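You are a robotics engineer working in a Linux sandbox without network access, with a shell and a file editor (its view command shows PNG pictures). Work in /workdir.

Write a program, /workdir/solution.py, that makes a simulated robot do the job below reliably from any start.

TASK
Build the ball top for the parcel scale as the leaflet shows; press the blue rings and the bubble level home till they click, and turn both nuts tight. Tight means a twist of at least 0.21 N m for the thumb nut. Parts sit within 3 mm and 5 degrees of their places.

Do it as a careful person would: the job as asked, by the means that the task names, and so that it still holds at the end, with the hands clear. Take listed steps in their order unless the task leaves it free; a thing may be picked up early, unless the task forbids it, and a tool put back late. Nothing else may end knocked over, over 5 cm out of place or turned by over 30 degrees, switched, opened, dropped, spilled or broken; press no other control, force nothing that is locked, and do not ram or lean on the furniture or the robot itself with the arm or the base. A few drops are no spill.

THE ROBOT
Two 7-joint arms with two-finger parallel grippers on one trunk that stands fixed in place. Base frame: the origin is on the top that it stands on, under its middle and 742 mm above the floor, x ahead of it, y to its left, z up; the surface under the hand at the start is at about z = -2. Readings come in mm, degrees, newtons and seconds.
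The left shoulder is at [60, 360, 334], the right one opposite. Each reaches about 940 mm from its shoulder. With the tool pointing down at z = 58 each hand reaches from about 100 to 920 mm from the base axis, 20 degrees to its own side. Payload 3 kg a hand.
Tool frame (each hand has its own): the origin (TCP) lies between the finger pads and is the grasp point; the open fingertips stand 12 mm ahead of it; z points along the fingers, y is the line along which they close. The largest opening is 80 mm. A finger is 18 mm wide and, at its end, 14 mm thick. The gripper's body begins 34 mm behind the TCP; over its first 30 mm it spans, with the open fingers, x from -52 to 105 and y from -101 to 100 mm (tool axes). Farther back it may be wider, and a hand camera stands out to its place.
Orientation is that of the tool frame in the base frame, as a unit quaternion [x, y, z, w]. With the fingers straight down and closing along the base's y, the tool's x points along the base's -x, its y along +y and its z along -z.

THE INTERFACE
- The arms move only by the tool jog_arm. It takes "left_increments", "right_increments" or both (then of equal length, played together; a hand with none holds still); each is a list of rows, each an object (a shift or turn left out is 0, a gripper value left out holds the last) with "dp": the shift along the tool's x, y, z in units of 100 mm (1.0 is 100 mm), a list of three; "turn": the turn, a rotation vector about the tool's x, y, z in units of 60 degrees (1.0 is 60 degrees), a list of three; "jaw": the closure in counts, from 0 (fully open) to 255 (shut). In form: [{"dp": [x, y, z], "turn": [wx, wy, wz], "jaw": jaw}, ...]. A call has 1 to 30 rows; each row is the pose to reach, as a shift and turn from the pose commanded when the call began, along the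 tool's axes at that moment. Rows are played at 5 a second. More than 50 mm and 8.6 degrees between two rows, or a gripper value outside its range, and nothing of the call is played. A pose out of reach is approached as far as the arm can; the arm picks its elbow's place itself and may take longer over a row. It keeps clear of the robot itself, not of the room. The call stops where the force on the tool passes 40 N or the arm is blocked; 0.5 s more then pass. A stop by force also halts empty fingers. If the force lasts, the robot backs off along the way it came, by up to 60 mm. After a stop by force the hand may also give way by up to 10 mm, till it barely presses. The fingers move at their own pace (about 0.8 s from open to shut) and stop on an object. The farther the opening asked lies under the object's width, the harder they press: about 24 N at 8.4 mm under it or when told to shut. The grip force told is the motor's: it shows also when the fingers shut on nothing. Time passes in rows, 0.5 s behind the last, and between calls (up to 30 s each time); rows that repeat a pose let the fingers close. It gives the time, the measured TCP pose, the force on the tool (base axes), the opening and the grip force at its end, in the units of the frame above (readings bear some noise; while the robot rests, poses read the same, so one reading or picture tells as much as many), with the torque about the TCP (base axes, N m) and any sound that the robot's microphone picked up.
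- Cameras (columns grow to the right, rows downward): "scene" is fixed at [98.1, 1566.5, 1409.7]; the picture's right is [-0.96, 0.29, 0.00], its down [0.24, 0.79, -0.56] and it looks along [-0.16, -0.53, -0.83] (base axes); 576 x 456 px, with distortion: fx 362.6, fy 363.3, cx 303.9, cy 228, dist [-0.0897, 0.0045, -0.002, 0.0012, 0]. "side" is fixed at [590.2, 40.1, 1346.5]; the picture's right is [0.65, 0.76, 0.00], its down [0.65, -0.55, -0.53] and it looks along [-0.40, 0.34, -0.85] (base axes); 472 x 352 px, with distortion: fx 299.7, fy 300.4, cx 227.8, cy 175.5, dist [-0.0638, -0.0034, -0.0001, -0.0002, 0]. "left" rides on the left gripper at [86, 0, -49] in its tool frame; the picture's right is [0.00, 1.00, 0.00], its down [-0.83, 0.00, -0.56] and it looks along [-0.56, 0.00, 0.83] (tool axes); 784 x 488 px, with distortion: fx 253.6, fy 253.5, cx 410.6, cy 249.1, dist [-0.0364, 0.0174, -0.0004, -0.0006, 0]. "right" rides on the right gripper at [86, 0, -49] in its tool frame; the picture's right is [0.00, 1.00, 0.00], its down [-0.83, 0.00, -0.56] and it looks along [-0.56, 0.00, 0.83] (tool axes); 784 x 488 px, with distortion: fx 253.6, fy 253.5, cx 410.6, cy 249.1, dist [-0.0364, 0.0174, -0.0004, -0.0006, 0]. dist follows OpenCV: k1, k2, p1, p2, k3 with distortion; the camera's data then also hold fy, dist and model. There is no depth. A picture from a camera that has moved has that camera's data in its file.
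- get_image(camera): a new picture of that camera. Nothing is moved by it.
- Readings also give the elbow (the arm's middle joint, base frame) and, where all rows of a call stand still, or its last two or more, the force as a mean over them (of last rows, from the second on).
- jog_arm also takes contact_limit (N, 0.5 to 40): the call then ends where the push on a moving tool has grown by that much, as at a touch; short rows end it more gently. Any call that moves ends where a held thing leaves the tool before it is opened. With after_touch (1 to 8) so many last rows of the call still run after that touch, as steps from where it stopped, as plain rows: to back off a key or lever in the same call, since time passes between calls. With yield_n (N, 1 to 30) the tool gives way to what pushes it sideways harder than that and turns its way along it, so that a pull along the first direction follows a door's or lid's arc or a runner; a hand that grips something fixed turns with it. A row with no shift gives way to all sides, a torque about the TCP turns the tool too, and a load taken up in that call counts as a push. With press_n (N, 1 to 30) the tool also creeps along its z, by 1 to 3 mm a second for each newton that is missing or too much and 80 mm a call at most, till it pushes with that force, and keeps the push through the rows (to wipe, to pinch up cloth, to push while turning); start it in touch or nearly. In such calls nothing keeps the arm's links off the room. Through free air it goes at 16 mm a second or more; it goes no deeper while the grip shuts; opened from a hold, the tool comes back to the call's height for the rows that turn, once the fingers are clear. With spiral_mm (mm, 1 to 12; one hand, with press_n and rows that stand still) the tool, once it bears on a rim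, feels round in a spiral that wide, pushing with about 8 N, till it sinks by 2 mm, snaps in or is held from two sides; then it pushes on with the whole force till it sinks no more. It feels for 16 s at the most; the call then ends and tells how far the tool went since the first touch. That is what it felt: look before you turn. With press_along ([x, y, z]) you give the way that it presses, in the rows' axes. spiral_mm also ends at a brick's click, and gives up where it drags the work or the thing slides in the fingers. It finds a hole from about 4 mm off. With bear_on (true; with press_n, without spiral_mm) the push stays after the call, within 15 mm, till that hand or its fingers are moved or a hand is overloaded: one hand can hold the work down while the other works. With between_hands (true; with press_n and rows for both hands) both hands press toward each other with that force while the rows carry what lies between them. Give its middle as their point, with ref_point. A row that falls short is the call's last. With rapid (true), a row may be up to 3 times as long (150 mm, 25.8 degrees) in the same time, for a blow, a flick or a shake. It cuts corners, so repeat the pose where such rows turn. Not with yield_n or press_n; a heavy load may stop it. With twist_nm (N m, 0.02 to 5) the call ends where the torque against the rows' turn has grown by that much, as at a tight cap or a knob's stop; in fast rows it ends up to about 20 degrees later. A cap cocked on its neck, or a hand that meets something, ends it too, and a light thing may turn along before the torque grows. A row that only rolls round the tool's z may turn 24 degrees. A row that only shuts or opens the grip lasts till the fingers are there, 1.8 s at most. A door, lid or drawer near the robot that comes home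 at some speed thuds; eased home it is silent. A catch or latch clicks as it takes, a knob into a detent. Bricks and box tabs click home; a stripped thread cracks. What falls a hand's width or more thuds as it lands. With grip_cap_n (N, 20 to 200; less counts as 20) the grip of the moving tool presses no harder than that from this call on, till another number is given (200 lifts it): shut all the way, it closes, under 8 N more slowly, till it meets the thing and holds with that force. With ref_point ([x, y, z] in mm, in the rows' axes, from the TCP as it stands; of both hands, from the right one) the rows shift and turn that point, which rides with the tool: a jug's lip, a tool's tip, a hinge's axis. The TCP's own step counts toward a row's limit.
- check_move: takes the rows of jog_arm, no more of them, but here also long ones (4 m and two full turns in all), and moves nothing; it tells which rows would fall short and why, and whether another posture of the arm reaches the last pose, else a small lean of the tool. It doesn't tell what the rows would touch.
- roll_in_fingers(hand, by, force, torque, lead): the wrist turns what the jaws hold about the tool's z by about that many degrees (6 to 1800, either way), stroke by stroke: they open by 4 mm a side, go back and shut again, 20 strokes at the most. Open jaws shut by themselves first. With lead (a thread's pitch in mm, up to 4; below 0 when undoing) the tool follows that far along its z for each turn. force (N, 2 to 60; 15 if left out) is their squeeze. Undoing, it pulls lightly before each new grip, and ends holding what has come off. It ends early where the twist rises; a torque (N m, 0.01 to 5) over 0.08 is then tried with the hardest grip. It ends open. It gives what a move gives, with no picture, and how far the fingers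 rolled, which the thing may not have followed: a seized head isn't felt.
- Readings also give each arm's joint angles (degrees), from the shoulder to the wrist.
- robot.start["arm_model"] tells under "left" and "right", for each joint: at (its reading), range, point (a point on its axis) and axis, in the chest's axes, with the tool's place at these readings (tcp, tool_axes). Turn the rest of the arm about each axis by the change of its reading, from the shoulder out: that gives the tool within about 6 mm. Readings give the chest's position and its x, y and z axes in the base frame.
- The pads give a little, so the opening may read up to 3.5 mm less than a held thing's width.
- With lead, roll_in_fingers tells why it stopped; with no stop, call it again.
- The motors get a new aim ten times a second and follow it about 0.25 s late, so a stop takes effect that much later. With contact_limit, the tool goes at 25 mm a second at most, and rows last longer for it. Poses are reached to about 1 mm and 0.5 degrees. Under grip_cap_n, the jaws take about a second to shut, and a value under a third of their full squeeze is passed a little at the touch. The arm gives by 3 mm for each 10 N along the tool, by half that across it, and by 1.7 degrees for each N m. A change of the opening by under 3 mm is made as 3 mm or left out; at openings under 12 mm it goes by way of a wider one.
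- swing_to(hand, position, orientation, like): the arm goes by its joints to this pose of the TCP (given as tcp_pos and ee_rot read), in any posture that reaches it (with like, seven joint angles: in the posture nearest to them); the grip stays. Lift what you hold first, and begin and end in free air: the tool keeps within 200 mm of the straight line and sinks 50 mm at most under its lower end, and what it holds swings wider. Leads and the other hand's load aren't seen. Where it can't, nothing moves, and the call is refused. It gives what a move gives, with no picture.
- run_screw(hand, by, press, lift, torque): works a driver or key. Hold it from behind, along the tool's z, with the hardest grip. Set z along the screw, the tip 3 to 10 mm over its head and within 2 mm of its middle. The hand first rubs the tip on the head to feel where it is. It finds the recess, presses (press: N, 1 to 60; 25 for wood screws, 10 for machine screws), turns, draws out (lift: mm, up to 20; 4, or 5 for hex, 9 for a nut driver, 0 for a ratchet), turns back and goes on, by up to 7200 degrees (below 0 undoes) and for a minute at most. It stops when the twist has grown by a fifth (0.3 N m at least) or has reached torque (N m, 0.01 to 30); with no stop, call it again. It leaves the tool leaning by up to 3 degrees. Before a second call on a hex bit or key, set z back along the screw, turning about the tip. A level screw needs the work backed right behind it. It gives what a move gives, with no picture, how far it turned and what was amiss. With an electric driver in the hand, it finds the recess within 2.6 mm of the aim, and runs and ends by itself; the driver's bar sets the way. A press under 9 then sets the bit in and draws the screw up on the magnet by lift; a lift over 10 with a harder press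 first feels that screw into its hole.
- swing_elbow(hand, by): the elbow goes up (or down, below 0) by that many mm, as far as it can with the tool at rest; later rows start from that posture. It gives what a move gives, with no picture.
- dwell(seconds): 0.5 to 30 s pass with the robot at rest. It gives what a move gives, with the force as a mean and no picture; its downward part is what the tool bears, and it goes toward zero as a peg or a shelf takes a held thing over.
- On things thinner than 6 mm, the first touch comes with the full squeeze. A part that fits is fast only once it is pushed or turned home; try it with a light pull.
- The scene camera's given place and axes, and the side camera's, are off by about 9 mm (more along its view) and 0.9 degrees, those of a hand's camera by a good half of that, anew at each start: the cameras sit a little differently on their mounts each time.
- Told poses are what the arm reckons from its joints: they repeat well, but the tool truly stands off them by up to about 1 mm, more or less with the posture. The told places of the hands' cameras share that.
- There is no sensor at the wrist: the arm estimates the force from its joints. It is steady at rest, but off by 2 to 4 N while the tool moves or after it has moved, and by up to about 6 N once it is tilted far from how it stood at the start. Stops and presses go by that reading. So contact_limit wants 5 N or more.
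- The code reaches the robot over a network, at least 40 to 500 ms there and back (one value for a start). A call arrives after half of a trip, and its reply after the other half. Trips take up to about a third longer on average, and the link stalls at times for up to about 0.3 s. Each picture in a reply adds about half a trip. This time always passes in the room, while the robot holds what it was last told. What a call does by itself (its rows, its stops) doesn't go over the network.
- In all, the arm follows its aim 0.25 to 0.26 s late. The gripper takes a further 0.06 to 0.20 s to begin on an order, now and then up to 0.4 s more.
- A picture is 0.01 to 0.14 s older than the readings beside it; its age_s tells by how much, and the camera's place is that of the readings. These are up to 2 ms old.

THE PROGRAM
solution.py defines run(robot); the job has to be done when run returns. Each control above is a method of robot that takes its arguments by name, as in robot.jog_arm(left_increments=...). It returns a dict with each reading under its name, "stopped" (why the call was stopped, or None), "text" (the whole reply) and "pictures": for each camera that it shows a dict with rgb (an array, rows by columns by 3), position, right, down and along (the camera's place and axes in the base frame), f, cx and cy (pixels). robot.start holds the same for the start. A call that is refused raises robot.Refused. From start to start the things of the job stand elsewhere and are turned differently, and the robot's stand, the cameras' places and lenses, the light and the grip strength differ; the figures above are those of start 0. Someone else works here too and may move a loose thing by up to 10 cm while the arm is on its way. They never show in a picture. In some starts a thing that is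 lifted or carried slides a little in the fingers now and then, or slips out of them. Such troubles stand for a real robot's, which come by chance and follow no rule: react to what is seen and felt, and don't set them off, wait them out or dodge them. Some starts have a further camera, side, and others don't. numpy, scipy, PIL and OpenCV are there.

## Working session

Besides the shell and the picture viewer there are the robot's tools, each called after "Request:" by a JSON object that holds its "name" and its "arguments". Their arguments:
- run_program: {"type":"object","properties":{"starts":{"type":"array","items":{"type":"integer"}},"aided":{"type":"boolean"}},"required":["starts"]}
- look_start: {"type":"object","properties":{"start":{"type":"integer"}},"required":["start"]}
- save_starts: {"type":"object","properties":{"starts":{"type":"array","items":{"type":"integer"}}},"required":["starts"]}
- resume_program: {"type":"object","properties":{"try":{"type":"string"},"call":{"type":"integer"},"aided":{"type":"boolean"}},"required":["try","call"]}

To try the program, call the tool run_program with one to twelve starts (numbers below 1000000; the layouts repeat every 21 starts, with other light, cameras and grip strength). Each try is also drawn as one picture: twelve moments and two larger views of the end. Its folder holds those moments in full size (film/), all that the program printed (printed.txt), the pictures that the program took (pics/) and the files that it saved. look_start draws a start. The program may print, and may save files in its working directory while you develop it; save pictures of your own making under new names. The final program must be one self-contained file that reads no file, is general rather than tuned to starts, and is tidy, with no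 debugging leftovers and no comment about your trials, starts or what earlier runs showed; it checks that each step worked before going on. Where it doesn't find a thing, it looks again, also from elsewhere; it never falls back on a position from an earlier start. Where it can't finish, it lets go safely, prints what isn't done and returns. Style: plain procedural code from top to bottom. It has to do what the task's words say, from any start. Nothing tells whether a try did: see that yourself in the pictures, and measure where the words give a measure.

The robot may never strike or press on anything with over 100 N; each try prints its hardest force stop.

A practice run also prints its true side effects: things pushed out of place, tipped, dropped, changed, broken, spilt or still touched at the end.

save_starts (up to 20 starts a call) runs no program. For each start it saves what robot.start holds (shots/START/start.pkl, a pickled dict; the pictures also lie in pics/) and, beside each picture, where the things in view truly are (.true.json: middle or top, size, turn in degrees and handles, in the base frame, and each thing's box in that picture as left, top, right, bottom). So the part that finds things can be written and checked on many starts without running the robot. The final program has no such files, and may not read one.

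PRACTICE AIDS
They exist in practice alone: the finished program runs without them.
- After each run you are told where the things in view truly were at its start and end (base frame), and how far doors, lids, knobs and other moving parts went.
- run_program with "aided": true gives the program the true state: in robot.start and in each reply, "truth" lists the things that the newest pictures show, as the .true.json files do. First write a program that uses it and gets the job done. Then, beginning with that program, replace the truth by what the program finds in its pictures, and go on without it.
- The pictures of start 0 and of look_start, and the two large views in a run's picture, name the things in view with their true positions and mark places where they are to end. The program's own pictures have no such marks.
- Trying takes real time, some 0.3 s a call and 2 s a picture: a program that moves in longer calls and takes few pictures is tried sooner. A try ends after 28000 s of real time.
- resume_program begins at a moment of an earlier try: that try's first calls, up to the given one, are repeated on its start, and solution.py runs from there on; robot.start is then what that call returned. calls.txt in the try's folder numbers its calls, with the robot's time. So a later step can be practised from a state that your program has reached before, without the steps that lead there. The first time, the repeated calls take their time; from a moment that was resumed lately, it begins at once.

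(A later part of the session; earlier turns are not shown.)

```bash
cd /workdir && cat src/30_motion.py src/70_pick.py
```

```text
# ---------------------------------------------------------------- motion

def jaw_counts(opening):
    return int(np.clip(round(255 * (1 - opening / 80)), 0, 255))


def play(w, hand, rows, **options):
    """Plays rows, keeps track of the commanded pose and tells whether they all ran."""
    place, axes = w.aim[hand]
    w.reading = w.robot.jog_arm(**{hand + "_increments": rows}, **options)
    w.clicked |= any(sound in str(w.reading.get("heard")) for sound in ("snap", "click"))
    whole = not w.reading["stopped"] and "out of reach" not in w.reading["text"]
    shift = axes @ np.array(rows[-1].get("dp", (0, 0, 0))) * 100
    if whole and "press_n" not in options:
        w.aim[hand] = place + shift, axes @ turn(np.array(rows[-1].get("turn", (0, 0, 0))) * 60)
    elif "on the row's line" in w.reading["text"] and "twist_nm" not in options:
        w.aim[hand] = place + unit(shift) * (unit(shift) @ (pose_of(w, hand)[0] - place)), axes
    else:
        w.aim[hand] = pose_of(w, hand)
    return whole


def move(w, hand, place, axes=None, speed=150.0, opening=None, **options):
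    """Goes straight to a pose, at a speed in mm a second."""
    while True:
        start, start_axes = w.aim[hand]
        shift = start_axes.T @ (place - start)
        twist = np.zeros(3) if axes is None else turn_vector(start_axes.T @ axes)
        count = int(max(np.linalg.norm(shift) * 5 / speed, np.linalg.norm(twist) / 8)) + 1
        rows = [{"dp": (shift * k / count / 100).tolist(), "turn": (twist * k / count / 60).tolist()}
                for k in range(1, min(count, 30) + 1)]
        if opening is not None:
            rows[0]["jaw"] = jaw_counts(opening)
        whole = play(w, hand, rows, **options)
        if count <= 30 or not whole:
            return whole


def shift_by(w, hand, shift, **options):
    return move(w, hand, w.aim[hand][0] + shift, **options)


def steer(w, hand, place, axes, **options):
    """Like move, but makes up for how far the tool now stands off its commanded pose."""
    (aimed, aimed_axes), (told, told_axes) = w.aim[hand], pose_of(w, hand)
    return move(w, hand, place + aimed - told, aimed_axes @ told_axes.T @ axes, **options)


def set_opening(w, hand, opening):
    play(w, hand, [{"jaw": jaw_counts(opening)}])
    return w.reading[hand + "_opening"]


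def swing_leg(w, hand, joints, splits=3):
    """Swings straight to a posture, in shorter legs if the robot refuses; tells whether the tool got there."""
    origins, frames = link_frames(hand, joints)
    try:
        w.reading = w.robot.swing_to(hand=hand, position=origins[0, 6].tolist(), like=joints.tolist(),
                                     orientation=Rotation.from_matrix(frames[0, 6]).as_quat().tolist())
    except w.robot.Refused:
        halves = (joints_of(w, hand) + joints) / 2, joints
        return splits > 0 and all(swing_leg(w, hand, stop, splits - 1) for stop in halves)
    w.aim[hand] = pose_of(w, hand) if w.reading["stopped"] else (origins[0, 6], frames[0, 6])
    return not w.reading["stopped"]


def short_legs(w, hand, way, outline):
    """Cuts the legs of a way that pass near tall things into short ones, from which the arm can't stray far."""
    stops = []
    for start, end in zip([joints_of(w, hand), *way], way):
        origins, frames = link_frames(hand, np.linspace(start, end, 20))
        points = origins[:, 6:] + outline @ frames[:, 6].transpose(0, 2, 1)
        near = (w.arm_map[1][cells(points)] > np.maximum(points[..., 2] - w.bench, 200)).any()
        stops.extend(np.linspace(start, end, 2 + near * int(np.abs(end - start).max() / 30))[1:])
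    return stops


def swing(w, hand, goal):
    """Swings the arm, with whatever it holds, to a posture; tells whether it got there."""
    for attempt in range(4):
        outline = np.vstack([hand_outline(w.reading[hand + "_opening"]), w.load[hand]])
        way = find_way(w, hand, goal, outline, detour=attempt > 1)
        if way is None:
            w.dead_ends[hand].append(goal)
            return False
        way = short_legs(w, hand, way, outline)
        for stop, joints in enumerate(way, 1):
            if not swing_leg(w, hand, joints):
                break
            if stop == len(way):
                return True
            planned, taken = link_frames(hand, [joints, joints_of(w, hand)])[0]
            if np.abs(planned - taken).max() > 60:
                break
        if w.reading["stopped"]:
            return False
    return False


def park(w, hand):
    posture = rest_posture(w, hand)
    return np.abs(joints_of(w, hand) - posture).max() < 15 or swing(w, hand, posture)


def look_at(w, hand, spot, height, yaw, slant=12.0):
    """Takes a picture of a spot on the bench from that height, facing about along yaw; None if out of reach."""
    options = [(yaw + a, s) for a in (0, 20, -20, 45, -45, 80, -80, 125, -125, 180) for s in (slant, 0, 22, 36)]
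    axes = np.array([tool_axes(y, CAMERA_SLANT - 8 - s) for y, s in options])
    sight = np.array([turn([0, 0, y]) @ [np.tan(np.radians(s)), 0, -1] for y, s in options])
    places = np.array([spot[0], spot[1], w.bench]) - height * sight - axes @ CAMERA_IN_TOOL
    usable = np.flatnonzero(hand_room(w, places, axes, np.vstack([hand_outline(80), w.load[hand]])) >= 4)
    if not len(usable):
        return None
    index, joints = find_postures(w, hand, places[usable], axes[usable], seeds=6)
    cost = rate_postures(w, hand, joints)[1]
    cost += (np.abs(np.array(options) - [yaw, slant]) @ [1 / 30, 1 / 12])[usable[index]]
    for k in np.argsort(cost)[:min(4, np.isfinite(cost).sum())]:
        if swing(w, hand, joints[k]):
            return take_picture(w, hand)
    return None


# ---------------------------------------------------------------- picking up

def make_hold(kind, hand, pose, tool):
    """How a part at that pose lies in a hand at that pose."""
    place, axes = tool
    return SimpleNamespace(kind=kind, hand=hand, offset=(pose[:3] - place) @ axes, axes=axes.T @ pose_axes(pose))


def held_pose(hold, tool):
    along = (tool[1] @ hold.axes)[:, 0]
    return np.array([*(tool[0] + tool[1] @ hold.offset), heading(along), -np.degrees(np.arcsin(along[2]))])


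def tool_for(hold, base, yaw):
    """The tool's pose that has the held part upright with its base at that place."""
    axes = turn([0, 0, yaw]) @ hold.axes.T
    return base - axes @ hold.offset, axes


def tip_depth(axes):
    """How far the fingers' lowest corner lies under the TCP."""
    return FINGERTIP * abs(axes[2, 2]) + 9 * abs(axes[2, 0])


def base_height(w, hold):
    return held_pose(hold, pose_of(w, hold.hand))[2] - w.bench


def part_outline(kind):
    """Points round a part, in its own frame."""
    middles, radius = np.arange(-100, 101, 10) if kind.endswith("bar") else [0], KINDS[kind].radius + 2
    return np.vstack([circle((x, 0, z), radius, 8)[:, 0] for x in middles for z in (0, KINDS[kind].height)])


def note_load(w, hold):
    w.load[hold.hand] = hold.offset + part_outline(hold.kind) @ hold.axes.T


def release_height(hold):
    """How low the part's base is taken: to its seat, but a ball only till the fingertips are near the cup's rim."""
    place, axes = tool_for(hold, np.zeros(3), 0)
    return KINDS["ball"].entry + 1.8 - place[2] + tip_depth(axes) if hold.kind == "ball" else KINDS[hold.kind].seat


def plan_setting(w, hold, spot):
    """From which side to bring a held part to its spot, or None."""
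    yaws = np.arange(0, 360, 180 if hold.kind == "bar" else 10)
    base = on_platter(w, spot, release_height(hold))
    places, axes = map(np.array, zip(*(tool_for(hold, base, w.platter[3] + yaw) for yaw in yaws)))
    off_middle = np.linalg.norm((places + axes @ CAMERA_IN_TOOL - w.platter[:3])[:, :2], axis=1)
    plan = best_pose(w, hold.hand, places, axes, (off_middle / 150) ** 2, KINDS[hold.kind].width + 9,
                     KINDS[hold.kind].entry + HOVER - release_height(hold), unwound=hold.kind == "nut")
    if plan:
        plan.yaw, plan.hold = yaws[plan.index], hold
    return plan


def plain_grasps(kind, pitch):
    """Grasps as rows of the TCP's x, y and z from the part's base, the hand's roll and its yaw.

    A fallen cup is taken with the wrist toward its mouth, and a fallen bar so that one end is free for the other hand.
    """
    yaws, slides = range(0, 360, 10), [0]
    if kind.endswith("bar"):
        yaws, slides = (0, 180), range(-96, 97 if kind == "bar" else -23, 24)
    if kind == "fallen cup":
        yaws = [180 * (pitch < 0)]
    height = KINDS[kind].grip - FINGERTIP + tip_depth(tool_axes(0, pitch))
    return np.array([(slide, 0, height, 0, yaw) for slide in slides for yaw in yaws])


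def roomiest_grasps(w, part, pitch, opening):
    """Varies each plain grasp bit by bit to gain room; gives the grasps, their tool poses and what the changes cost."""
    kind, plain = KINDS[part.kind], plain_grasps(part.kind, pitch)[:, None]
    most = np.array((4, opening / 2 - kind.radius - 3) + ((6, 12, 0) if kind.length else (3, 5, 8)))
    limits = np.array([-most * [1, 1, 0, 1, 1], most])
    limits[int(pitch > 0), 0] += np.clip(pitch / 6, -5.5, 5.5)
    grasps, count = plain[:, 0], 500 // len(plain)
    for _ in range(10):
        changes = w.random.normal(0, 0.4, (len(plain), count, 5)) * (w.random.random((len(plain), count, 5)) < 0.4)
        changes[:, 0] = 0
        changes = np.clip(grasps[:, None] - plain + changes * most, *limits)
        grasps = (plain + changes).reshape(-1, 5)
        costs = (np.abs(plain[..., 0]) / 12 + np.abs(changes) @ [0.7, 0.25, 0.5, 0.4, 0.01]).ravel()
        frames = pose_axes(part.pose) @ turn(np.outer(grasps[:, 4], UP))
        places = part.pose[:3] + (frames @ grasps[:, :3, None])[..., 0]
        axes = frames @ turn(np.outer(grasps[:, 3], [1, 0, 0])) @ tool_axes(0, pitch)
        best = (costs + cramp(w, places, axes, opening)).reshape(-1, count).argmin(1) + count * np.arange(len(plain))
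        grasps = grasps[best]
    return grasps, places[best], axes[best], costs[best]


def plan_grasp(w, part, hand, pitch):
    """The best way for a hand to grasp a part with that pitch, or None; other openings may gain room."""
    radius, best, lowest = KINDS[part.kind].radius, None, COLLISION
    for opening, extra in ((2 * radius + 12, 0), (2 * radius + 6, 1.5), (80, 2)):
        if best and best.cost < extra + 2.5 or np.linalg.norm(part.pose[:3] - shoulder(hand)) > 1000:
            break
        grasps, places, axes, costs = roomiest_grasps(w, part, pitch, opening)
        totals = costs + extra + cramp(w, places, axes, opening)
        costs, lowest = np.where(totals < lowest, costs + extra, np.inf), np.minimum(lowest, totals)
        plan = best_pose(w, hand, places, axes, costs, opening, LIFT, roundabout=True)
        if plan and (not best or plan.cost < best.cost):
            best, centred = plan, grasps[plan.index, :3] * [1, 0, 1]
            best.hold = make_hold(part.kind, hand, np.zeros(5), (centred, tool_axes(0, pitch)))
            best.dbg = grasps[plan.index].round().astype(int), 0, [hand_room(w, best.place[None], best.axes[None], o, b)[0] for o, b in zip(np.split(hand_outline(opening), [FINGER_POINTS]), (0, .3))], best.retreat[-1].round()
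    return best


def choose_grasp(w, part, spot):
    """The best grasp of either hand; it is direct if the part can go to its spot without being put down first."""
    note_obstacles(w, but=part)
    best = None
    for hand in (w.main, OTHER[w.main]):
        for pitch in KINDS[part.kind].pitches:
            extra = abs(pitch) / 3 + 4 * (hand != w.main)
            plan = None if best and best.cost < extra + 0.5 else plan_grasp(w, part, hand, pitch)
            if plan:
                setting = spot and abs(pitch) <= KINDS[part.kind].lean and plan_setting(w, plan.hold, spot)
                plan.part, plan.direct = part, bool(setting)
                plan.cost += extra + (max(setting.cost - 3, 0) if plan.direct else 10)
                best = plan if not best or plan.cost < best.cost else best
    note_obstacles(w)
    return best


def use_hand(w, hand):
    """Gets the other arm out of the way, and measures this hand's camera mount on the platter if that's still due."""
    park(w, OTHER[hand])
    if not w.mount[hand][3:].any():
        set_opening(w, hand, 80)
        bearing = heading(w.platter[:3] - shoulder(hand))
        views = [look_at(w, hand, w.platter, height, bearing + yaw, 22)
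                 for height, yaw in ((330, 0), (240, -30), (240, 30))]
        views = list(filter(None, views))
        if views:
            measure_mount(views)
            fit_platter(w, views, w.platter, (0.5, 0.5, 0.5, 0.1, 0.001), calibrate=True)


def approach(w, plan):
    """Brings the open hand to the top of a plan's retreat; tells whether it got there."""
    use_hand(w, plan.hand)
    set_opening(w, plan.hand, plan.opening)
    return swing(w, plan.hand, plan.joints)


def spot_again(w, part, view):
    """The pose of a part in a close picture, or None if it isn't about where it was."""
    pose = part.pose
    if KINDS[part.kind].length:
        pose, fit = likeliest_shift(part.kind, [view], pose, shift_grid(5, 5, 0), 3)
        pose, share = fit_part(part.kind, [view], pose, (3, 3, 1, 2, 0.01), (5, 3, 2))
        w.robot.note("   seen again", part.kind, round(share, 2), round(fit, 2), pose - part.pose)
        return pose if (fit > 0.12 if part.kind == "fallen cup" else share > 0.6) else None
    score = part_score(part.kind, [view], make_chart(pose, 35, 1.25), pose[2])[22:35, 22:35].max()
    pose, fit = likeliest_shift(part.kind, [view], pose, shift_grid(7, 7, 0), 0.5 if part.kind == "ball" else 3)
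    if part.kind != "ball":
        pose = fit_part(part.kind, [view], pose, (2, 2, 0.5, 0.01, 0.01), (2, 2))[0]
    w.robot.note("   seen again", part.kind, round(score, 2), round(fit, 2), pose[:3] - part.pose[:3])
    return pose if fit + score / 2 > (0.42 if part.kind == "ball" else 0.7) else None


def feel_down(w, hand, depth, speed=12.0, force=6):
    """Lowers the hand slowly; tells whether it went all the way without meeting that force."""
    return shift_by(w, hand, -depth * UP, speed=speed, contact_limit=force)


def grip(w, hand):
    play(w, hand, [{"jaw": 255}] * 2)
    return w.reading[hand + "_opening"]


def holding(w, hold):
    excess = w.reading[hold.hand + "_opening"] - KINDS[hold.kind].width
    return -9 < excess < 4 and "left the tool" not in w.reading["text"]


def let_go(w, hand, opening):
    play(w, hand, [{"jaw": jaw_counts(opening)}] * 3)
    w.load[hand] = np.zeros((0, 3))


def withdraw(w, plan, place):
    """Takes the hand out from a place along its planned retreat."""
    for shift in plan.retreat[[1, -1] if plan.retreat[:, :2].any() else [-1]]:
        move(w, plan.hand, place + shift, speed=80 if shift[2] < 1.5 * LIFT else 50)
        if "left the tool" in w.reading["text"]:
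            move(w, plan.hand, place + shift, speed=50)


def reach_in(w, grasp, place, axes):
    """Lowers the open hand round a part, by feel where it is among things; tells whether it got there."""
    hand, outline = grasp.hand, place + hand_outline(grasp.opening) @ axes.T
    if grasp.retreat[:, :2].any():
        free = LIFT / 2 - 8
        move(w, hand, place + LIFT / 2 * UP, axes, speed=25, contact_limit=10)
    else:
        free = (np.maximum(w.hand_maps[2][cells(outline)], 27) + w.bench - outline[:, 2]).max()
        free = min(free + 5, LIFT - 10)
        move(w, hand, place + (free + 8) * UP, axes, speed=80)
    if not w.reading["stopped"] and steer(w, hand, place + free * UP, axes, speed=30):
        feel_down(w, hand, pose_of(w, hand)[0][2] - place[2], speed=16)
    if pose_of(w, hand)[0][2] < place[2] - 0.7:
        shift_by(w, hand, 1.2 * UP)
    return np.linalg.norm(pose_of(w, hand)[0] - place) < 4.5


def pick_up(w, part, grasp):
    """Looks at the part from close above, grasps it and lifts it; gives how it is held, or None."""
    hand, hold, place = grasp.hand, grasp.hold, grasp.place
    if not approach(w, grasp):
        return None
    near = grasp.retreat[-1, 2] < 1.5 * LIFT or feel_down(w, hand, grasp.retreat[-1, 2] - LIFT, speed=20, force=10)
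    pose = spot_again(w, part, take_picture(w, hand)) if near else None
    if pose is not None:
        swivel = turn([0, 0, pose[3] - part.pose[3]])
        place, axes, part.pose = pose[:3] + swivel @ (place - part.pose[:3]), swivel @ grasp.axes, pose
        near = reach_in(w, grasp, place, axes)
    if pose is None or not near:
        w.dead_ends[hand].append(grasp.joints)
        withdraw(w, grasp, place)
        return None
    if grip(w, hand) > KINDS[part.kind].width + 4 and part.kind == "cup":
        let_go(w, hand, grasp.opening)
        shift_by(w, hand, 2.5 * UP)
        grip(w, hand)
    hold.offset += (place - pose_of(w, hand)[0]) @ axes * [1, 0, 1]
    if holding(w, hold):
        w.parts = [other for other in w.parts if other is not part]
        note_load(w, hold)
        note_obstacles(w)
    else:
        let_go(w, hand, grasp.opening)
    withdraw(w, grasp, place)
    return hold if holding(w, hold) else None


def plain_hold(kind, hand, pitch=0, slide=0):
    return make_hold(kind, hand, np.zeros(5), (np.array([slide, 0, KINDS[kind].grip]), tool_axes(0, pitch)))


def plain_setting(w, kind, spot):
    """How either hand can best set a part of that kind on its spot, or None."""
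    for pitch in (pitch for pitch in KINDS[kind].pitches if abs(pitch) <= KINDS[kind].lean):
        plans = list(filter(None, (plan_setting(w, plain_hold(kind, hand, pitch), spot) for hand in SIDE)))
        if plans:
            return min(plans, key=lambda plan: plan.cost + 3 * (plan.hand != w.main))
    return None


def put_down(w, hold, taker):
    """Sets a held part on a free patch of the bench within easy reach of the taker; tells whether it did."""
    hand, kind = hold.hand, KINDS[hold.kind]
    spots = make_chart(w.platter, 400, 25).points.reshape(-1, 2)
    spots = spots[(spots @ w.wall[0] > w.front) & ~w.reserved[cells(spots)]]
    spots = np.c_[spots, np.full(len(spots), w.bench + 1)]
    tools = [tool_for(hold, spots, yaw) for yaw in range(0, 360, 30)]
    places, axes = np.vstack([tool[0] for tool in tools]), np.repeat([tool[1] for tool in tools], len(spots), 0)
    costs = 4.0 * (len(MARGINS) - hand_room(w, places + 2 * UP, axes, w.load[hand], below=0)) ** 2
    costs += w.random.random(len(places)) + np.linalg.norm(places - w.aim[hand][0], axis=1) / 150
    costs += sum(((np.linalg.norm(places - shoulder(each), axis=1) - 540) / 130) ** 2 for each in (hand, taker))
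    plan = best_pose(w, hand, places, axes, np.where(costs < 30, costs, np.inf), kind.width + 9, LIFT)
    if not plan or not swing(w, hand, plan.joints):
        return False
    move(w, hand, plan.place + 15 * UP, plan.axes, speed=80)
    feel_down(w, hand, 20)
    if not holding(w, hold):
        return False
    x, y, _, yaw, _ = held_pose(hold, pose_of(w, hand))
    w.parts.append(SimpleNamespace(kind=hold.kind.split()[-1], pose=np.array([x, y, w.bench, yaw, 0]), score=2))
    let_go(w, hand, kind.width + 9)
    withdraw(w, plan, plan.place)
    note_obstacles(w)
    return True


def right_cup(w, hold):
    """Reckons a fallen cup as upright in the hand, so that putting it down pitches the hand the other way."""
    pitch = np.degrees(np.arcsin(hold.axes[0, 2]))
    axes = tool_axes(0, np.clip(pitch - np.sign(pitch) * FALLEN_CUP[4], -30, 46)).T
    hold.offset, hold.axes = hold.offset + 19 * hold.axes[:, 2] + FALLEN_CUP[0] * axes[:, 2], axes
    note_load(w, hold)
    return hold


def right_bar(w, hold):
    """Holds the fallen bar out sideways, so that it is upright, and takes it from above with the other hand."""
    giver, taker = hold.hand, OTHER[hold.hand]
    places = np.array([(x, 0, z) for x in (260, 320) for z in (150, 250, 380)], float)
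    sideways = np.repeat([turn([-90 * SIDE[giver], 0, 0]) @ TOOL_DOWN], len(places), 0)
    costs = places[:, 2] / 100 + 5 * (len(MARGINS) - hand_room(w, places, sideways, w.load[giver]))
    offer = best_pose(w, giver, places, sideways, costs, 80, 10)
    if not offer or not swing(w, giver, offer.joints):
        return hold
    place, axes = pose_of(w, giver)
    middle, along = place + axes @ (hold.offset + 10 * hold.axes[:, 2]), axes @ hold.axes[:, 0]
    taken = plain_hold("bar", taker, slide=along @ (middle - place) - 115)
    grasp, axes = tool_for(taken, middle - 13 * UP, heading(-along))
    plan = best_pose(w, taker, grasp[None], axes[None], np.zeros(1), 60, LIFT)
    set_opening(w, taker, 60)
    if plan and swing(w, taker, plan.joints):
        if feel_down(w, taker, LIFT, speed=20, force=10) and grip(w, taker) and holding(w, taken):
            let_go(w, giver, 60)
            shift_by(w, giver, -100 * w.aim[giver][1][:, 2], speed=80)
            note_load(w, taken)
            park(w, giver)
            return taken
        let_go(w, taker, 60)
        withdraw(w, plan, grasp)
    park(w, taker)
    return hold
```

```bash
cd /workdir && cat src/80_place.py src/85_shift.py src/90_run.py
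```

```text
# ---------------------------------------------------------------- setting in

def see_held(w, hold, view):
    """Measures anew how the part lies in the fingers, where it may have slid, and masks it in the picture.

    A ball's outline is too faint to tell its distance, so it is only looked for across the line of sight.
    """
    expected, bar = held_pose(hold, view.tool), hold.kind == "bar"
    shifts = shift_grid(5, 0.5, 8) @ turn([0, 0, expected[3]]).T
    if hold.kind == "ball":
        shifts = shift_grid(0, 0, 5)[:, 2:] * unit(np.cross(view.tool[0] - camera_pose(view)[0], view.tool[1][:, 1]))
    pose, fit = likeliest_shift(hold.kind, [view], expected, shifts, 0.5 if hold.kind == "ball" else 3)
    if fit > 0.2:
        if hold.kind != "ball":
            pose = fit_part(hold.kind, [view], pose, (2, 1, 2, 0.01 + 0.3 * bar, 0.01 + bar), (3 + 3 * bar, 2))[0]
        vars(hold).update(vars(make_hold(hold.kind, hold.hand, pose, view.tool)))
        note_load(w, hold)
    w.robot.note("   held", hold.kind, round(fit, 2), (pose - expected)[:3] @ pose_axes(expected), (pose - expected)[3:])
    ahead = w.load[hold.hand][w.load[hold.hand][:, 0] < CAMERA_IN_TOOL[0] + 30]
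    corners = project(view, view.tool[0] + ahead @ view.tool[1].T).clip(-2000, 3000)
    cv2.fillConvexPoly(view.clear, cv2.convexHull(np.rint(corners).astype(np.int32)), 0)


def track_platter(w, views):
    """Measures the platter's pose anew, also if someone has moved it; gives how far it has moved, or None."""
    pose, share = fit_platter(w, views, w.platter, (3, 3, 1, 2, 0.001))
    w.robot.note("   platter", round(share, 2), pose[:4] - w.platter[:4])
    if share < (0.4 if np.abs(pose[:4] - w.platter[:4]).max() < 2 else 0.55):
        pose = spot_platter(w, views[0], 0.6, 3)
        if pose is None:
            return None
    moved = np.abs(pose[:4] - w.platter[:4]).max()
    w.platter, w.bench = pose, pose[2] - PLATTER_TOP
    if moved > 3:
        note_obstacles(w)
    return moved


def bring_over(w, hold, spot):
    """Carries a part to just above its spot and lines it up by eye; tells whether that worked."""
    hand, entry = hold.hand, KINDS[hold.kind].entry
    for _ in range(3):
        plan = plan_setting(w, hold, spot)
        if not plan or not swing(w, hand, plan.joints):
            return False
        for go, height in ((move, 18), (steer, 10), (steer, 4)):
            if height > 4:
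                view = take_picture(w, hand)
                see_held(w, hold, view)
                moved = track_platter(w, [view])
                if moved is None:
                    return False
                if moved > 8:
                    break
            place, axes = tool_for(hold, on_platter(w, spot, entry + height), w.platter[3] + plan.yaw)
            if not go(w, hand, place, axes, speed=3 * height + 10) or not holding(w, hold):
                return False
        else:
            w.robot.note("   off", (held_pose(hold, pose_of(w, hand))[:3] - on_platter(w, spot, entry)) @ pose_axes(held_pose(hold, pose_of(w, hand))))
            return True
    return False


def push_till_click(w, hand):
    """Pushes down from a touch, harder each time, with no more travel than the arm's give and the click take up."""
    for force in (12, 20, 30):
        if not w.clicked:
            feel_down(w, hand, 2.5 + 0.25 * force, speed=5, force=force)
    return w.clicked


def lower(w, hold, lowest):
    """Lowers a held part, on past passing touches, till its base is that low or it rests; gives how low it got."""
    for _ in range(4):
        before = base_height(w, hold)
        if before < lowest + 1 or feel_down(w, hold.hand, before - lowest) or base_height(w, hold) > before - 1.5:
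            break
    w.robot.note("   base", round(base_height(w, hold), 1))
    return base_height(w, hold)


def insert(w, hold):
    """Lowers a lined-up part into its place, feeling for the way in where it catches; tells whether it went in."""
    lowest = release_height(hold)
    inside = lowest + (8 if hold.kind == "nut" else 4)
    for reach in (3, 4, None):
        if lower(w, hold, lowest) < inside or w.clicked:
            return holding(w, hold)
        if not reach or hold.kind == "ball" or not holding(w, hold):
            break
        play(w, hold.hand, [{}] * 8, press_n=4, spiral_mm=reach, press_along=(-hold.axes[:, 2]).tolist())
        if base_height(w, hold) < inside + 1.4 * (hold.kind == "nut"):
            return holding(w, hold)
    return False


def press_home(w, hand, kind, spot):
    """Presses on a ring or the level with the fingertips; tells whether it clicked."""
    axes = tool_axes(heading(-w.aim[hand][1][:, 0]))
    top = on_platter(w, spot, KINDS[kind].seat + KINDS[kind].height + FINGERTIP)
    move(w, hand, top + 16 * UP, axes, speed=60)
    set_opening(w, hand, 25 if kind == "ring" else 0)
    steer(w, hand, top + 8 * UP, axes, speed=30)
    feel_down(w, hand, 12, speed=5)
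    push_till_click(w, hand)
    w.robot.note("   fingertips", w.clicked, pose_of(w, hand)[0] - top)
    move(w, hand, top + HOVER * UP, axes, speed=100)
    return w.clicked


def roll_room(w, hand):
    """How far the tool can roll about its axis from here, backward and forward."""
    (place, axes), room = w.aim[hand], []
    for way in (-1, 1):
        joints, angle = joints_of(w, hand), 0
        while angle < 360:
            rolled = axes @ turn([0, 0, way * (angle + 10)])
            joints, reached = solve_joints(hand, joints, place, rolled, 4)
            spare = np.minimum(joints - JOINT_RANGE[0], JOINT_RANGE[1] - joints)[0]
            if (not reached or (spare < [3, 3, 3, 2, 3, 3, 20]).any()
                    or arm_gap(w, hand, joints, joints_of(w, OTHER[hand]), JOG_MARGIN) < 7
                    or hand_room(w, place[None], rolled[None], hand_outline(NUT_OPENING)[FINGER_POINTS:]) < 2):
                break
            angle += 10
        room.append(angle)
    return room


def roll(w, hand, angle, step=22.0, sink=0.0, **options):
    """Rolls the tool about its axis, clockwise from above, by a step a row."""
    count = min(int(abs(angle) / step) + 1, 30)
    return play(w, hand, [{"dp": [0, 0, sink * k / count / 100], "turn": [0, 0, angle * k / count / 60]}
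                          for k in range(1, count + 1)], **options)


def start_thread(w, hold, angle):
    """Turns a nut about its own axis, however it lies in the fingers, with a light push."""
    turns = np.linspace(0, -angle * hold.axes[:, 2], int(angle / 8) + 2)[1:]
    shifts = [hold.offset - turn(vector) @ hold.offset - hold.axes[:, 2] for vector in turns]
    play(w, hold.hand, [{"dp": (shift / 100).tolist(), "turn": (vector / 60).tolist()}
                        for shift, vector in zip(shifts, turns)], twist_nm=0.4)


def stroke(w, hand, angle, step, limit):
    """Grips the nut, turns it and lets go; tells whether it resisted with the limit or let the fingers slip."""
    grip(w, hand)
    roll(w, hand, angle, step, twist_nm=limit)
    resisted, loaded = "torque grew" in w.reading["text"], w.reading[hand + "_moment"][2]
    set_opening(w, hand, NUT_OPENING)
    w.robot.note("   stroke", angle, resisted, round(loaded - w.reading[hand + "_moment"][2], 2))
    return resisted or abs(loaded - w.reading[hand + "_moment"][2]) > 1.2 * TIGHT


def tighten(w, hold):
    """Runs a nut down its stud stroke by stroke till it is tight; tells whether it is."""
    hand, nut = hold.hand, KINDS["nut"]
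    home = np.append(held_pose(hold, pose_of(w, hand))[:2], w.bench + nut.seat + nut.grip)
    turned = min(roll_room(w, hand)[1], 160)
    start_thread(w, hold, turned)
    set_opening(w, hand, NUT_OPENING)
    while turned < 11 * 360:
        move(w, hand, home + max(5 - turned / 360, -0.5) * UP, tool_axes(heading(-w.aim[hand][1][:, 0])))
        roll(w, hand, -(roll_room(w, hand)[0] // 30 * 30 or 20))
        angle = max(roll_room(w, hand)[1], 20)
        if stroke(w, hand, angle, 22, 1.4 * TIGHT) and turned > 3.5 * 360:
            roll(w, hand, -min(roll_room(w, hand)[0], 60))
            if stroke(w, hand, 30, 3, 1.7 * TIGHT):
                return True
        turned += angle
    return False


def bulge(view, pose):
    """By how much the middle of a ball's place outshines what is round it; the flat floor of an empty cup doesn't."""
    chart = make_chart(pose, 10, 0.5)
    grey, distance = flatten(view, chart, pose[2] + GLINT_HEIGHT)[0].mean(2), np.hypot(*(chart.points - pose[:2]).T)
    return grey[distance < 6].max() / (np.percentile(grey[(distance > 7.5) & (distance < 9)], 90) + 1) - 1


def in_place(w, kind, spot, views):
    """Whether the pictures show a part of that kind on its spot."""
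    pose = seat_pose(w, kind, spot)
    if not views:
        return False
    if kind == "ball":
        score = np.median([bulge(view, pose) for view in views])
    elif kind == "bar":
        score = likeliest_shift(kind, views, pose, shift_grid(2, 2, 0), 3)[1]
    else:
        score = max(part_score(kind, views, make_chart(pose, 30, 1.25), pose[2] + rise)[20:29, 20:29].max()
                    for rise in ((0, 4, 8) if kind == "nut" else (0,)))
    w.robot.note("   check", kind, spot, round(score, 2))
    return score > 0.42


def set_in(w, hold, spot):
    """Puts a held part in its place, makes it fast and lets go; tells whether that felt and looks right."""
    hand, kind, w.clicked = hold.hand, KINDS[hold.kind], False
    if not bring_over(w, hold, spot):
        return False
    done = insert(w, hold)
    if done:
        w.robot.note("   in", (held_pose(hold, pose_of(w, hand))[:3] - on_platter(w, spot, 0)) @ pose_axes(held_pose(hold, pose_of(w, hand))))
        if hold.kind in CLICKING:
            done = push_till_click(w, hand)
        if hold.kind == "nut":
            done = tighten(w, hold)
        let_go(w, hand, kind.width + 9)
    shift_by(w, hand, (kind.entry + HOVER - base_height(w, hold)) * UP, speed=100 if done else 50)
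    if not done:
        return False
    view = take_picture(w, hand)
    track_platter(w, [view])
    return w.clicked or in_place(w, hold.kind, spot, [view])


def make_fast(w, kind, spot):
    """Presses home or tightens a part that already lies on its spot; tells whether it is fast."""
    if kind != "nut" and (kind not in CLICKING or w.clicked):
        return True
    plan = plain_setting(w, kind, spot)
    if not plan or not approach(w, plan):
        return False
    track_platter(w, [take_picture(w, plan.hand)])
    if kind in CLICKING:
        return press_home(w, plan.hand, kind, spot)
    move(w, plan.hand, plan.place + 7 * UP, speed=16, contact_limit=8)
    grip(w, plan.hand)
    tight = holding(w, plan.hold) and tighten(w, plan.hold)
    let_go(w, plan.hand, NUT_OPENING)
    withdraw(w, plan, plan.place)
    return tight


# ---------------------------------------------------------------- making room round the platter

def awkwardness(w, shifts):
    """For each shift of the platter, by how much its spots lie out of easy reach and its studs too near the robot."""
    spots = np.array([on_platter(w, spot)[:2] for spot in STUDS + [BAR_SPOT] + CUP_HOLES])[:, None] + shifts
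    radii = np.array([np.linalg.norm(spots - shoulder(hand)[:2], axis=2) for hand in SIDE])
    crowding = np.maximum(250 - radii.min(0), 185 - np.linalg.norm(spots, axis=2))[:3]
    return np.maximum(335 - radii, radii - 770).min(0).clip(0).sum(0) + 2 * crowding.clip(0).sum(0)


def swept(w, points, shift, margin):
    """Which of the points on the bench the platter passes over in a straight shift."""
    return np.any([platter_footprint(w, points - step, margin) for step in np.linspace(0, shift, 25)[1:]], 0)


def in_the_way(w, shift):
    return [part for part in w.parts
            if swept(w, (part.pose[:3] + part_outline(part.kind) @ pose_axes(part.pose).T)[:, :2], shift, 6).any()]


def plan_shift(w):
    """The shift of the platter that is most worth its trouble; it may be none at all."""
    shifts = make_chart(np.zeros(2), 320, 10).points.reshape(-1, 2)
    costs = awkwardness(w, shifts) + np.linalg.norm(shifts, axis=1) / 10
    barred = map_points()[(w.room > 0) | (np.abs(map_points() @ w.wall[0] - w.front + 30) < CELL)]
    barred = barred[platter_footprint(w, barred, 340) & ~platter_footprint(w, barred, 10)]
    least, best = awkwardness(w, np.zeros((1, 2)))[0] - 60, np.zeros(2)
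    for k in np.argsort(costs):
        if costs[k] < least and not swept(w, barred, shifts[k], 8).any():
            cost = costs[k] + sum(25 if part.kind in ("ball", "bar") else 12 for part in in_the_way(w, shifts[k]))
            if cost < least:
                least, best = cost, shifts[k]
    return best


def slide_platter(w, shift):
    """Puts the fingers into two holes of the platter and slides it over the bench."""
    webs = np.array([[on_platter(w, spot) for spot in pair[::way]] for pair in HANDLES for way in (1, -1)])
    places, axes = webs.mean(1) + 17 * UP, np.array([tool_axes(heading(b - a) + 90) for a, b in webs])
    costs = sum(cramp(w, places + share * shift, axes, 77) for share in (0.5, 1))
    strain = {hand: np.abs(np.linalg.norm(places + shift - shoulder(hand), axis=1) - 540) / 30 for hand in SIDE}
    plans = filter(None, (best_pose(w, hand, places, axes, costs + strain[hand], 77, HOVER) for hand in SIDE))
    plan = min(plans, key=lambda option: option.cost, default=None)
    if not plan or not approach(w, plan):
        return
    hand, before = plan.hand, w.platter[:3]
    moved = track_platter(w, [take_picture(w, hand)])
    if moved is None or moved > 4:
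        return
    steer(w, hand, plan.place + w.platter[:3] - before, plan.axes, speed=60)
    if feel_down(w, hand, 17, speed=6, force=10) and grip(w, hand) > 55:
        start = pose_of(w, hand)[0]
        shift_by(w, hand, shift, speed=40)
        w.platter[:2] += (pose_of(w, hand)[0] - start)[:2]
    let_go(w, hand, plan.opening)
    shift_by(w, hand, LIFT * UP, speed=60)
    track_platter(w, [take_picture(w, hand)])
    note_obstacles(w)


# ---------------------------------------------------------------- the job

def new_world(robot):
    w = SimpleNamespace(robot=robot, reading=robot.start, bench=-4.0, random=np.random.default_rng(0),
                        mount={hand: np.zeros(6) for hand in SIDE}, load={hand: np.zeros((0, 3)) for hand in SIDE},
                        clicked=False, built=[], parts=[], misses=[], wall=None,
                        tall=np.zeros(MAP_SHAPE, np.float32), reserved=np.zeros(MAP_SHAPE, bool))
    w.aim = {hand: pose_of(w, hand) for hand in SIDE}
    w.dead_ends = {hand: [] for hand in SIDE}
    w.bracket = {hand: told_bracket(w, hand) for hand in SIDE}
    return w


def take_stock(w):
    """Surveys the bench, and takes the platter and the parts out of the room's map, since they will move."""
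    list_parts(w, survey(w), w.platter, 540)
    points = map_points()
    w.front = min(pose[:2] @ w.wall[0] for pose in [w.platter] + [part.pose for part in w.parts])
    covered = np.any([platter_footprint(w, points, 10)] + [footprint(p.kind, p.pose, points, 8) for p in w.parts], 0)
    w.room[((w.room < 3.5) | covered) & (w.tall == 0) & (w.room < WALL_HEIGHT)] = 0
    count, labels = cv2.connectedComponents(np.uint8(w.room > 0))
    sizes = np.bincount(labels[grow(np.uint8(covered), 9) == 0], minlength=count)
    w.room[(sizes[labels] < 4) & (w.room < 45)] = 0
    note_obstacles(w)


def look_about(w, middle, reach=260.0):
    """Finds the platter and the loose parts round a place anew; gives the pictures."""
    hand, bearing = w.main, heading(middle[:3] - shoulder(w.main))
    use_hand(w, hand)
    set_opening(w, hand, 80)
    views = [look_at(w, hand, middle, 290, bearing + yaw, slant)
             for yaw, slant in ((0, 4), (-70, 22), (-25, 26), (25, 26), (70, 22))]
    views = list(filter(None, views))
    if views:
        track_platter(w, views)
        list_parts(w, views, middle, reach)
        note_obstacles(w)
    w.robot.note("   looked about", len(views), [k for k in KINDS if missing(w, k)], [(p.kind, *p.pose[:3].round().tolist(), round(float(p.score), 2)) for p in w.parts if p.score < 0.7 or p.pose[2] > 10])
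    return views


def choose_part(w, kind, spot):
    """The loose part of a kind that is easiest to get, with its grasp; None if there is none."""
    best = None
    for part in sorted((part for part in w.parts if part.kind == kind), key=lambda part: -part.score):
        grasp = None if best and best.cost < 5 else choose_grasp(w, part, spot)
        if grasp:
            grasp.cost += 10 * misses(w, part)
            best = grasp if not best or grasp.cost < best.cost else best
    return best


def search_bench(w):
    """Finds the platter and all the loose parts anew."""
    use_hand(w, w.main)
    set_opening(w, w.main, 80)
    views = look_closely(w)
    if views:
        track_platter(w, views[3:] + views[:3])
        list_parts(w, views, w.platter, 680)
        note_obstacles(w)
    w.robot.note("   looked everywhere", len(views), [k for k in KINDS if missing(w, k)], [(p.kind, *p.pose[:3].round().tolist(), round(float(p.score), 2)) for p in w.parts if p.score < 0.7 or p.pose[2] > 10])


def fetch(w, grasp, spot):
    """Picks up a part and sets it in, or else puts it where it is easier to take; tells whether it is in."""
    kind = grasp.part.kind.split()[-1]
    w.robot.note("STEP", grasp.part.kind.replace("fallen ", "F"), spot, grasp.part.pose[:3], grasp.hand, round(grasp.cost, 1), grasp.direct, grasp.opening, "pitch", round(np.degrees(np.arcsin(grasp.axes[2, 0]))), *grasp.dbg)
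    hold = pick_up(w, grasp.part, grasp)
    w.misses.append(grasp.part.pose[:3])
    if hold and grasp.direct and set_in(w, hold, spot):
        return True
    if hold and hold.kind != kind:
        hold = right_cup(w, hold) if kind == "cup" else right_bar(w, hold)
    if hold and holding(w, hold):
        setting = plain_setting(w, kind, spot)
        if any(holding(w, hold) and put_down(w, hold, setting.hand if setting else w.main) for _ in range(3)):
            if grasp.direct:
                look_about(w, w.platter)
            return False
        if holding(w, hold):
            raise Unfinished(f"there is no way on with the {kind}")
    w.robot.note("FAILED")
    released = hold and not len(w.load[hold.hand])
    w.load = {hand: np.zeros((0, 3)) for hand in SIDE}
    if not released:
        look_about(w, pose_of(w, hold.hand)[0] if hold else grasp.part.pose)
    return False


def make_room(w):
    """Slides the platter to where the hands can get at all its spots, after moving the loose parts out of its way."""
    for _ in range(9):
        shift = plan_shift(w)
        blockers = in_the_way(w, shift)
        w.robot.note("SHIFT", shift, [(p.kind, p.pose[:2].round()) for p in blockers], awkwardness(w, np.array([0 * shift, shift])).round())
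        if not shift.any():
            break
        w.reserved = swept(w, map_points(), shift, 45)
        if not blockers:
            slide_platter(w, np.append(shift, 0))
        elif grasp := choose_grasp(w, blockers[0], None):
            fetch(w, grasp, KINDS[blockers[0].kind.split()[-1]].spots[0])
    w.reserved[:] = False


def build_step(w, kind, spot):
    """Gets one part in. While one of its kind is missing, that may lie on this very spot, or anywhere on the bench."""
    w.dead_ends, w.clicked = {hand: [] for hand in SIDE}, False
    for _ in range(10):
        if missing(w, kind) and in_place(w, kind, spot, look_about(w, w.platter)):
            if make_fast(w, kind, spot):
                return
        else:
            if missing(w, kind):
                search_bench(w)
            grasp = choose_part(w, kind, spot)
            if not grasp and not any(w.dead_ends.values()):
                raise Unfinished(f"no {kind} is in sight and in reach")
            if not grasp:
                w.dead_ends = {hand: [] for hand in SIDE}
            elif fetch(w, grasp, spot):
                return
    raise Unfinished(f"the {kind} wouldn't go in")


def build(w):
    w.robot.save(w)
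    if not w.built:
        make_room(w)
    for kind in KINDS:
        for spot in KINDS[kind].spots:
            if not any(part.kind == kind and part.spot == spot for part in w.built):
                w.robot.save(w)
                build_step(w, kind, spot)
                w.built.append(SimpleNamespace(kind=kind, spot=spot))


def stand_clear(w):
    """Sets down what a hand still holds, right where it is, and takes the arms away."""
    for hand in SIDE:
        if len(w.load[hand]):
            place = w.aim[hand][0]
            feel_down(w, hand, place[2] - w.bench)
            let_go(w, hand, w.reading[hand + "_opening"] + 9)
            move(w, hand, place, speed=80)
        park(w, hand)


def run(robot):
    w = new_world(robot)
    try:
        take_stock(w)
        build(w)
        print("The ball top is built.")
    except (Unfinished, robot.Refused) as reason:
        lacking = {kind: len(KINDS[kind].spots) - sum(part.kind == kind for part in w.built) for kind in KINDS}
        print(f"Not finished: {reason}. Not fitted:", ", ".join(f"{n} x {kind}" for kind, n in lacking.items() if n))
    stand_clear(w)
```

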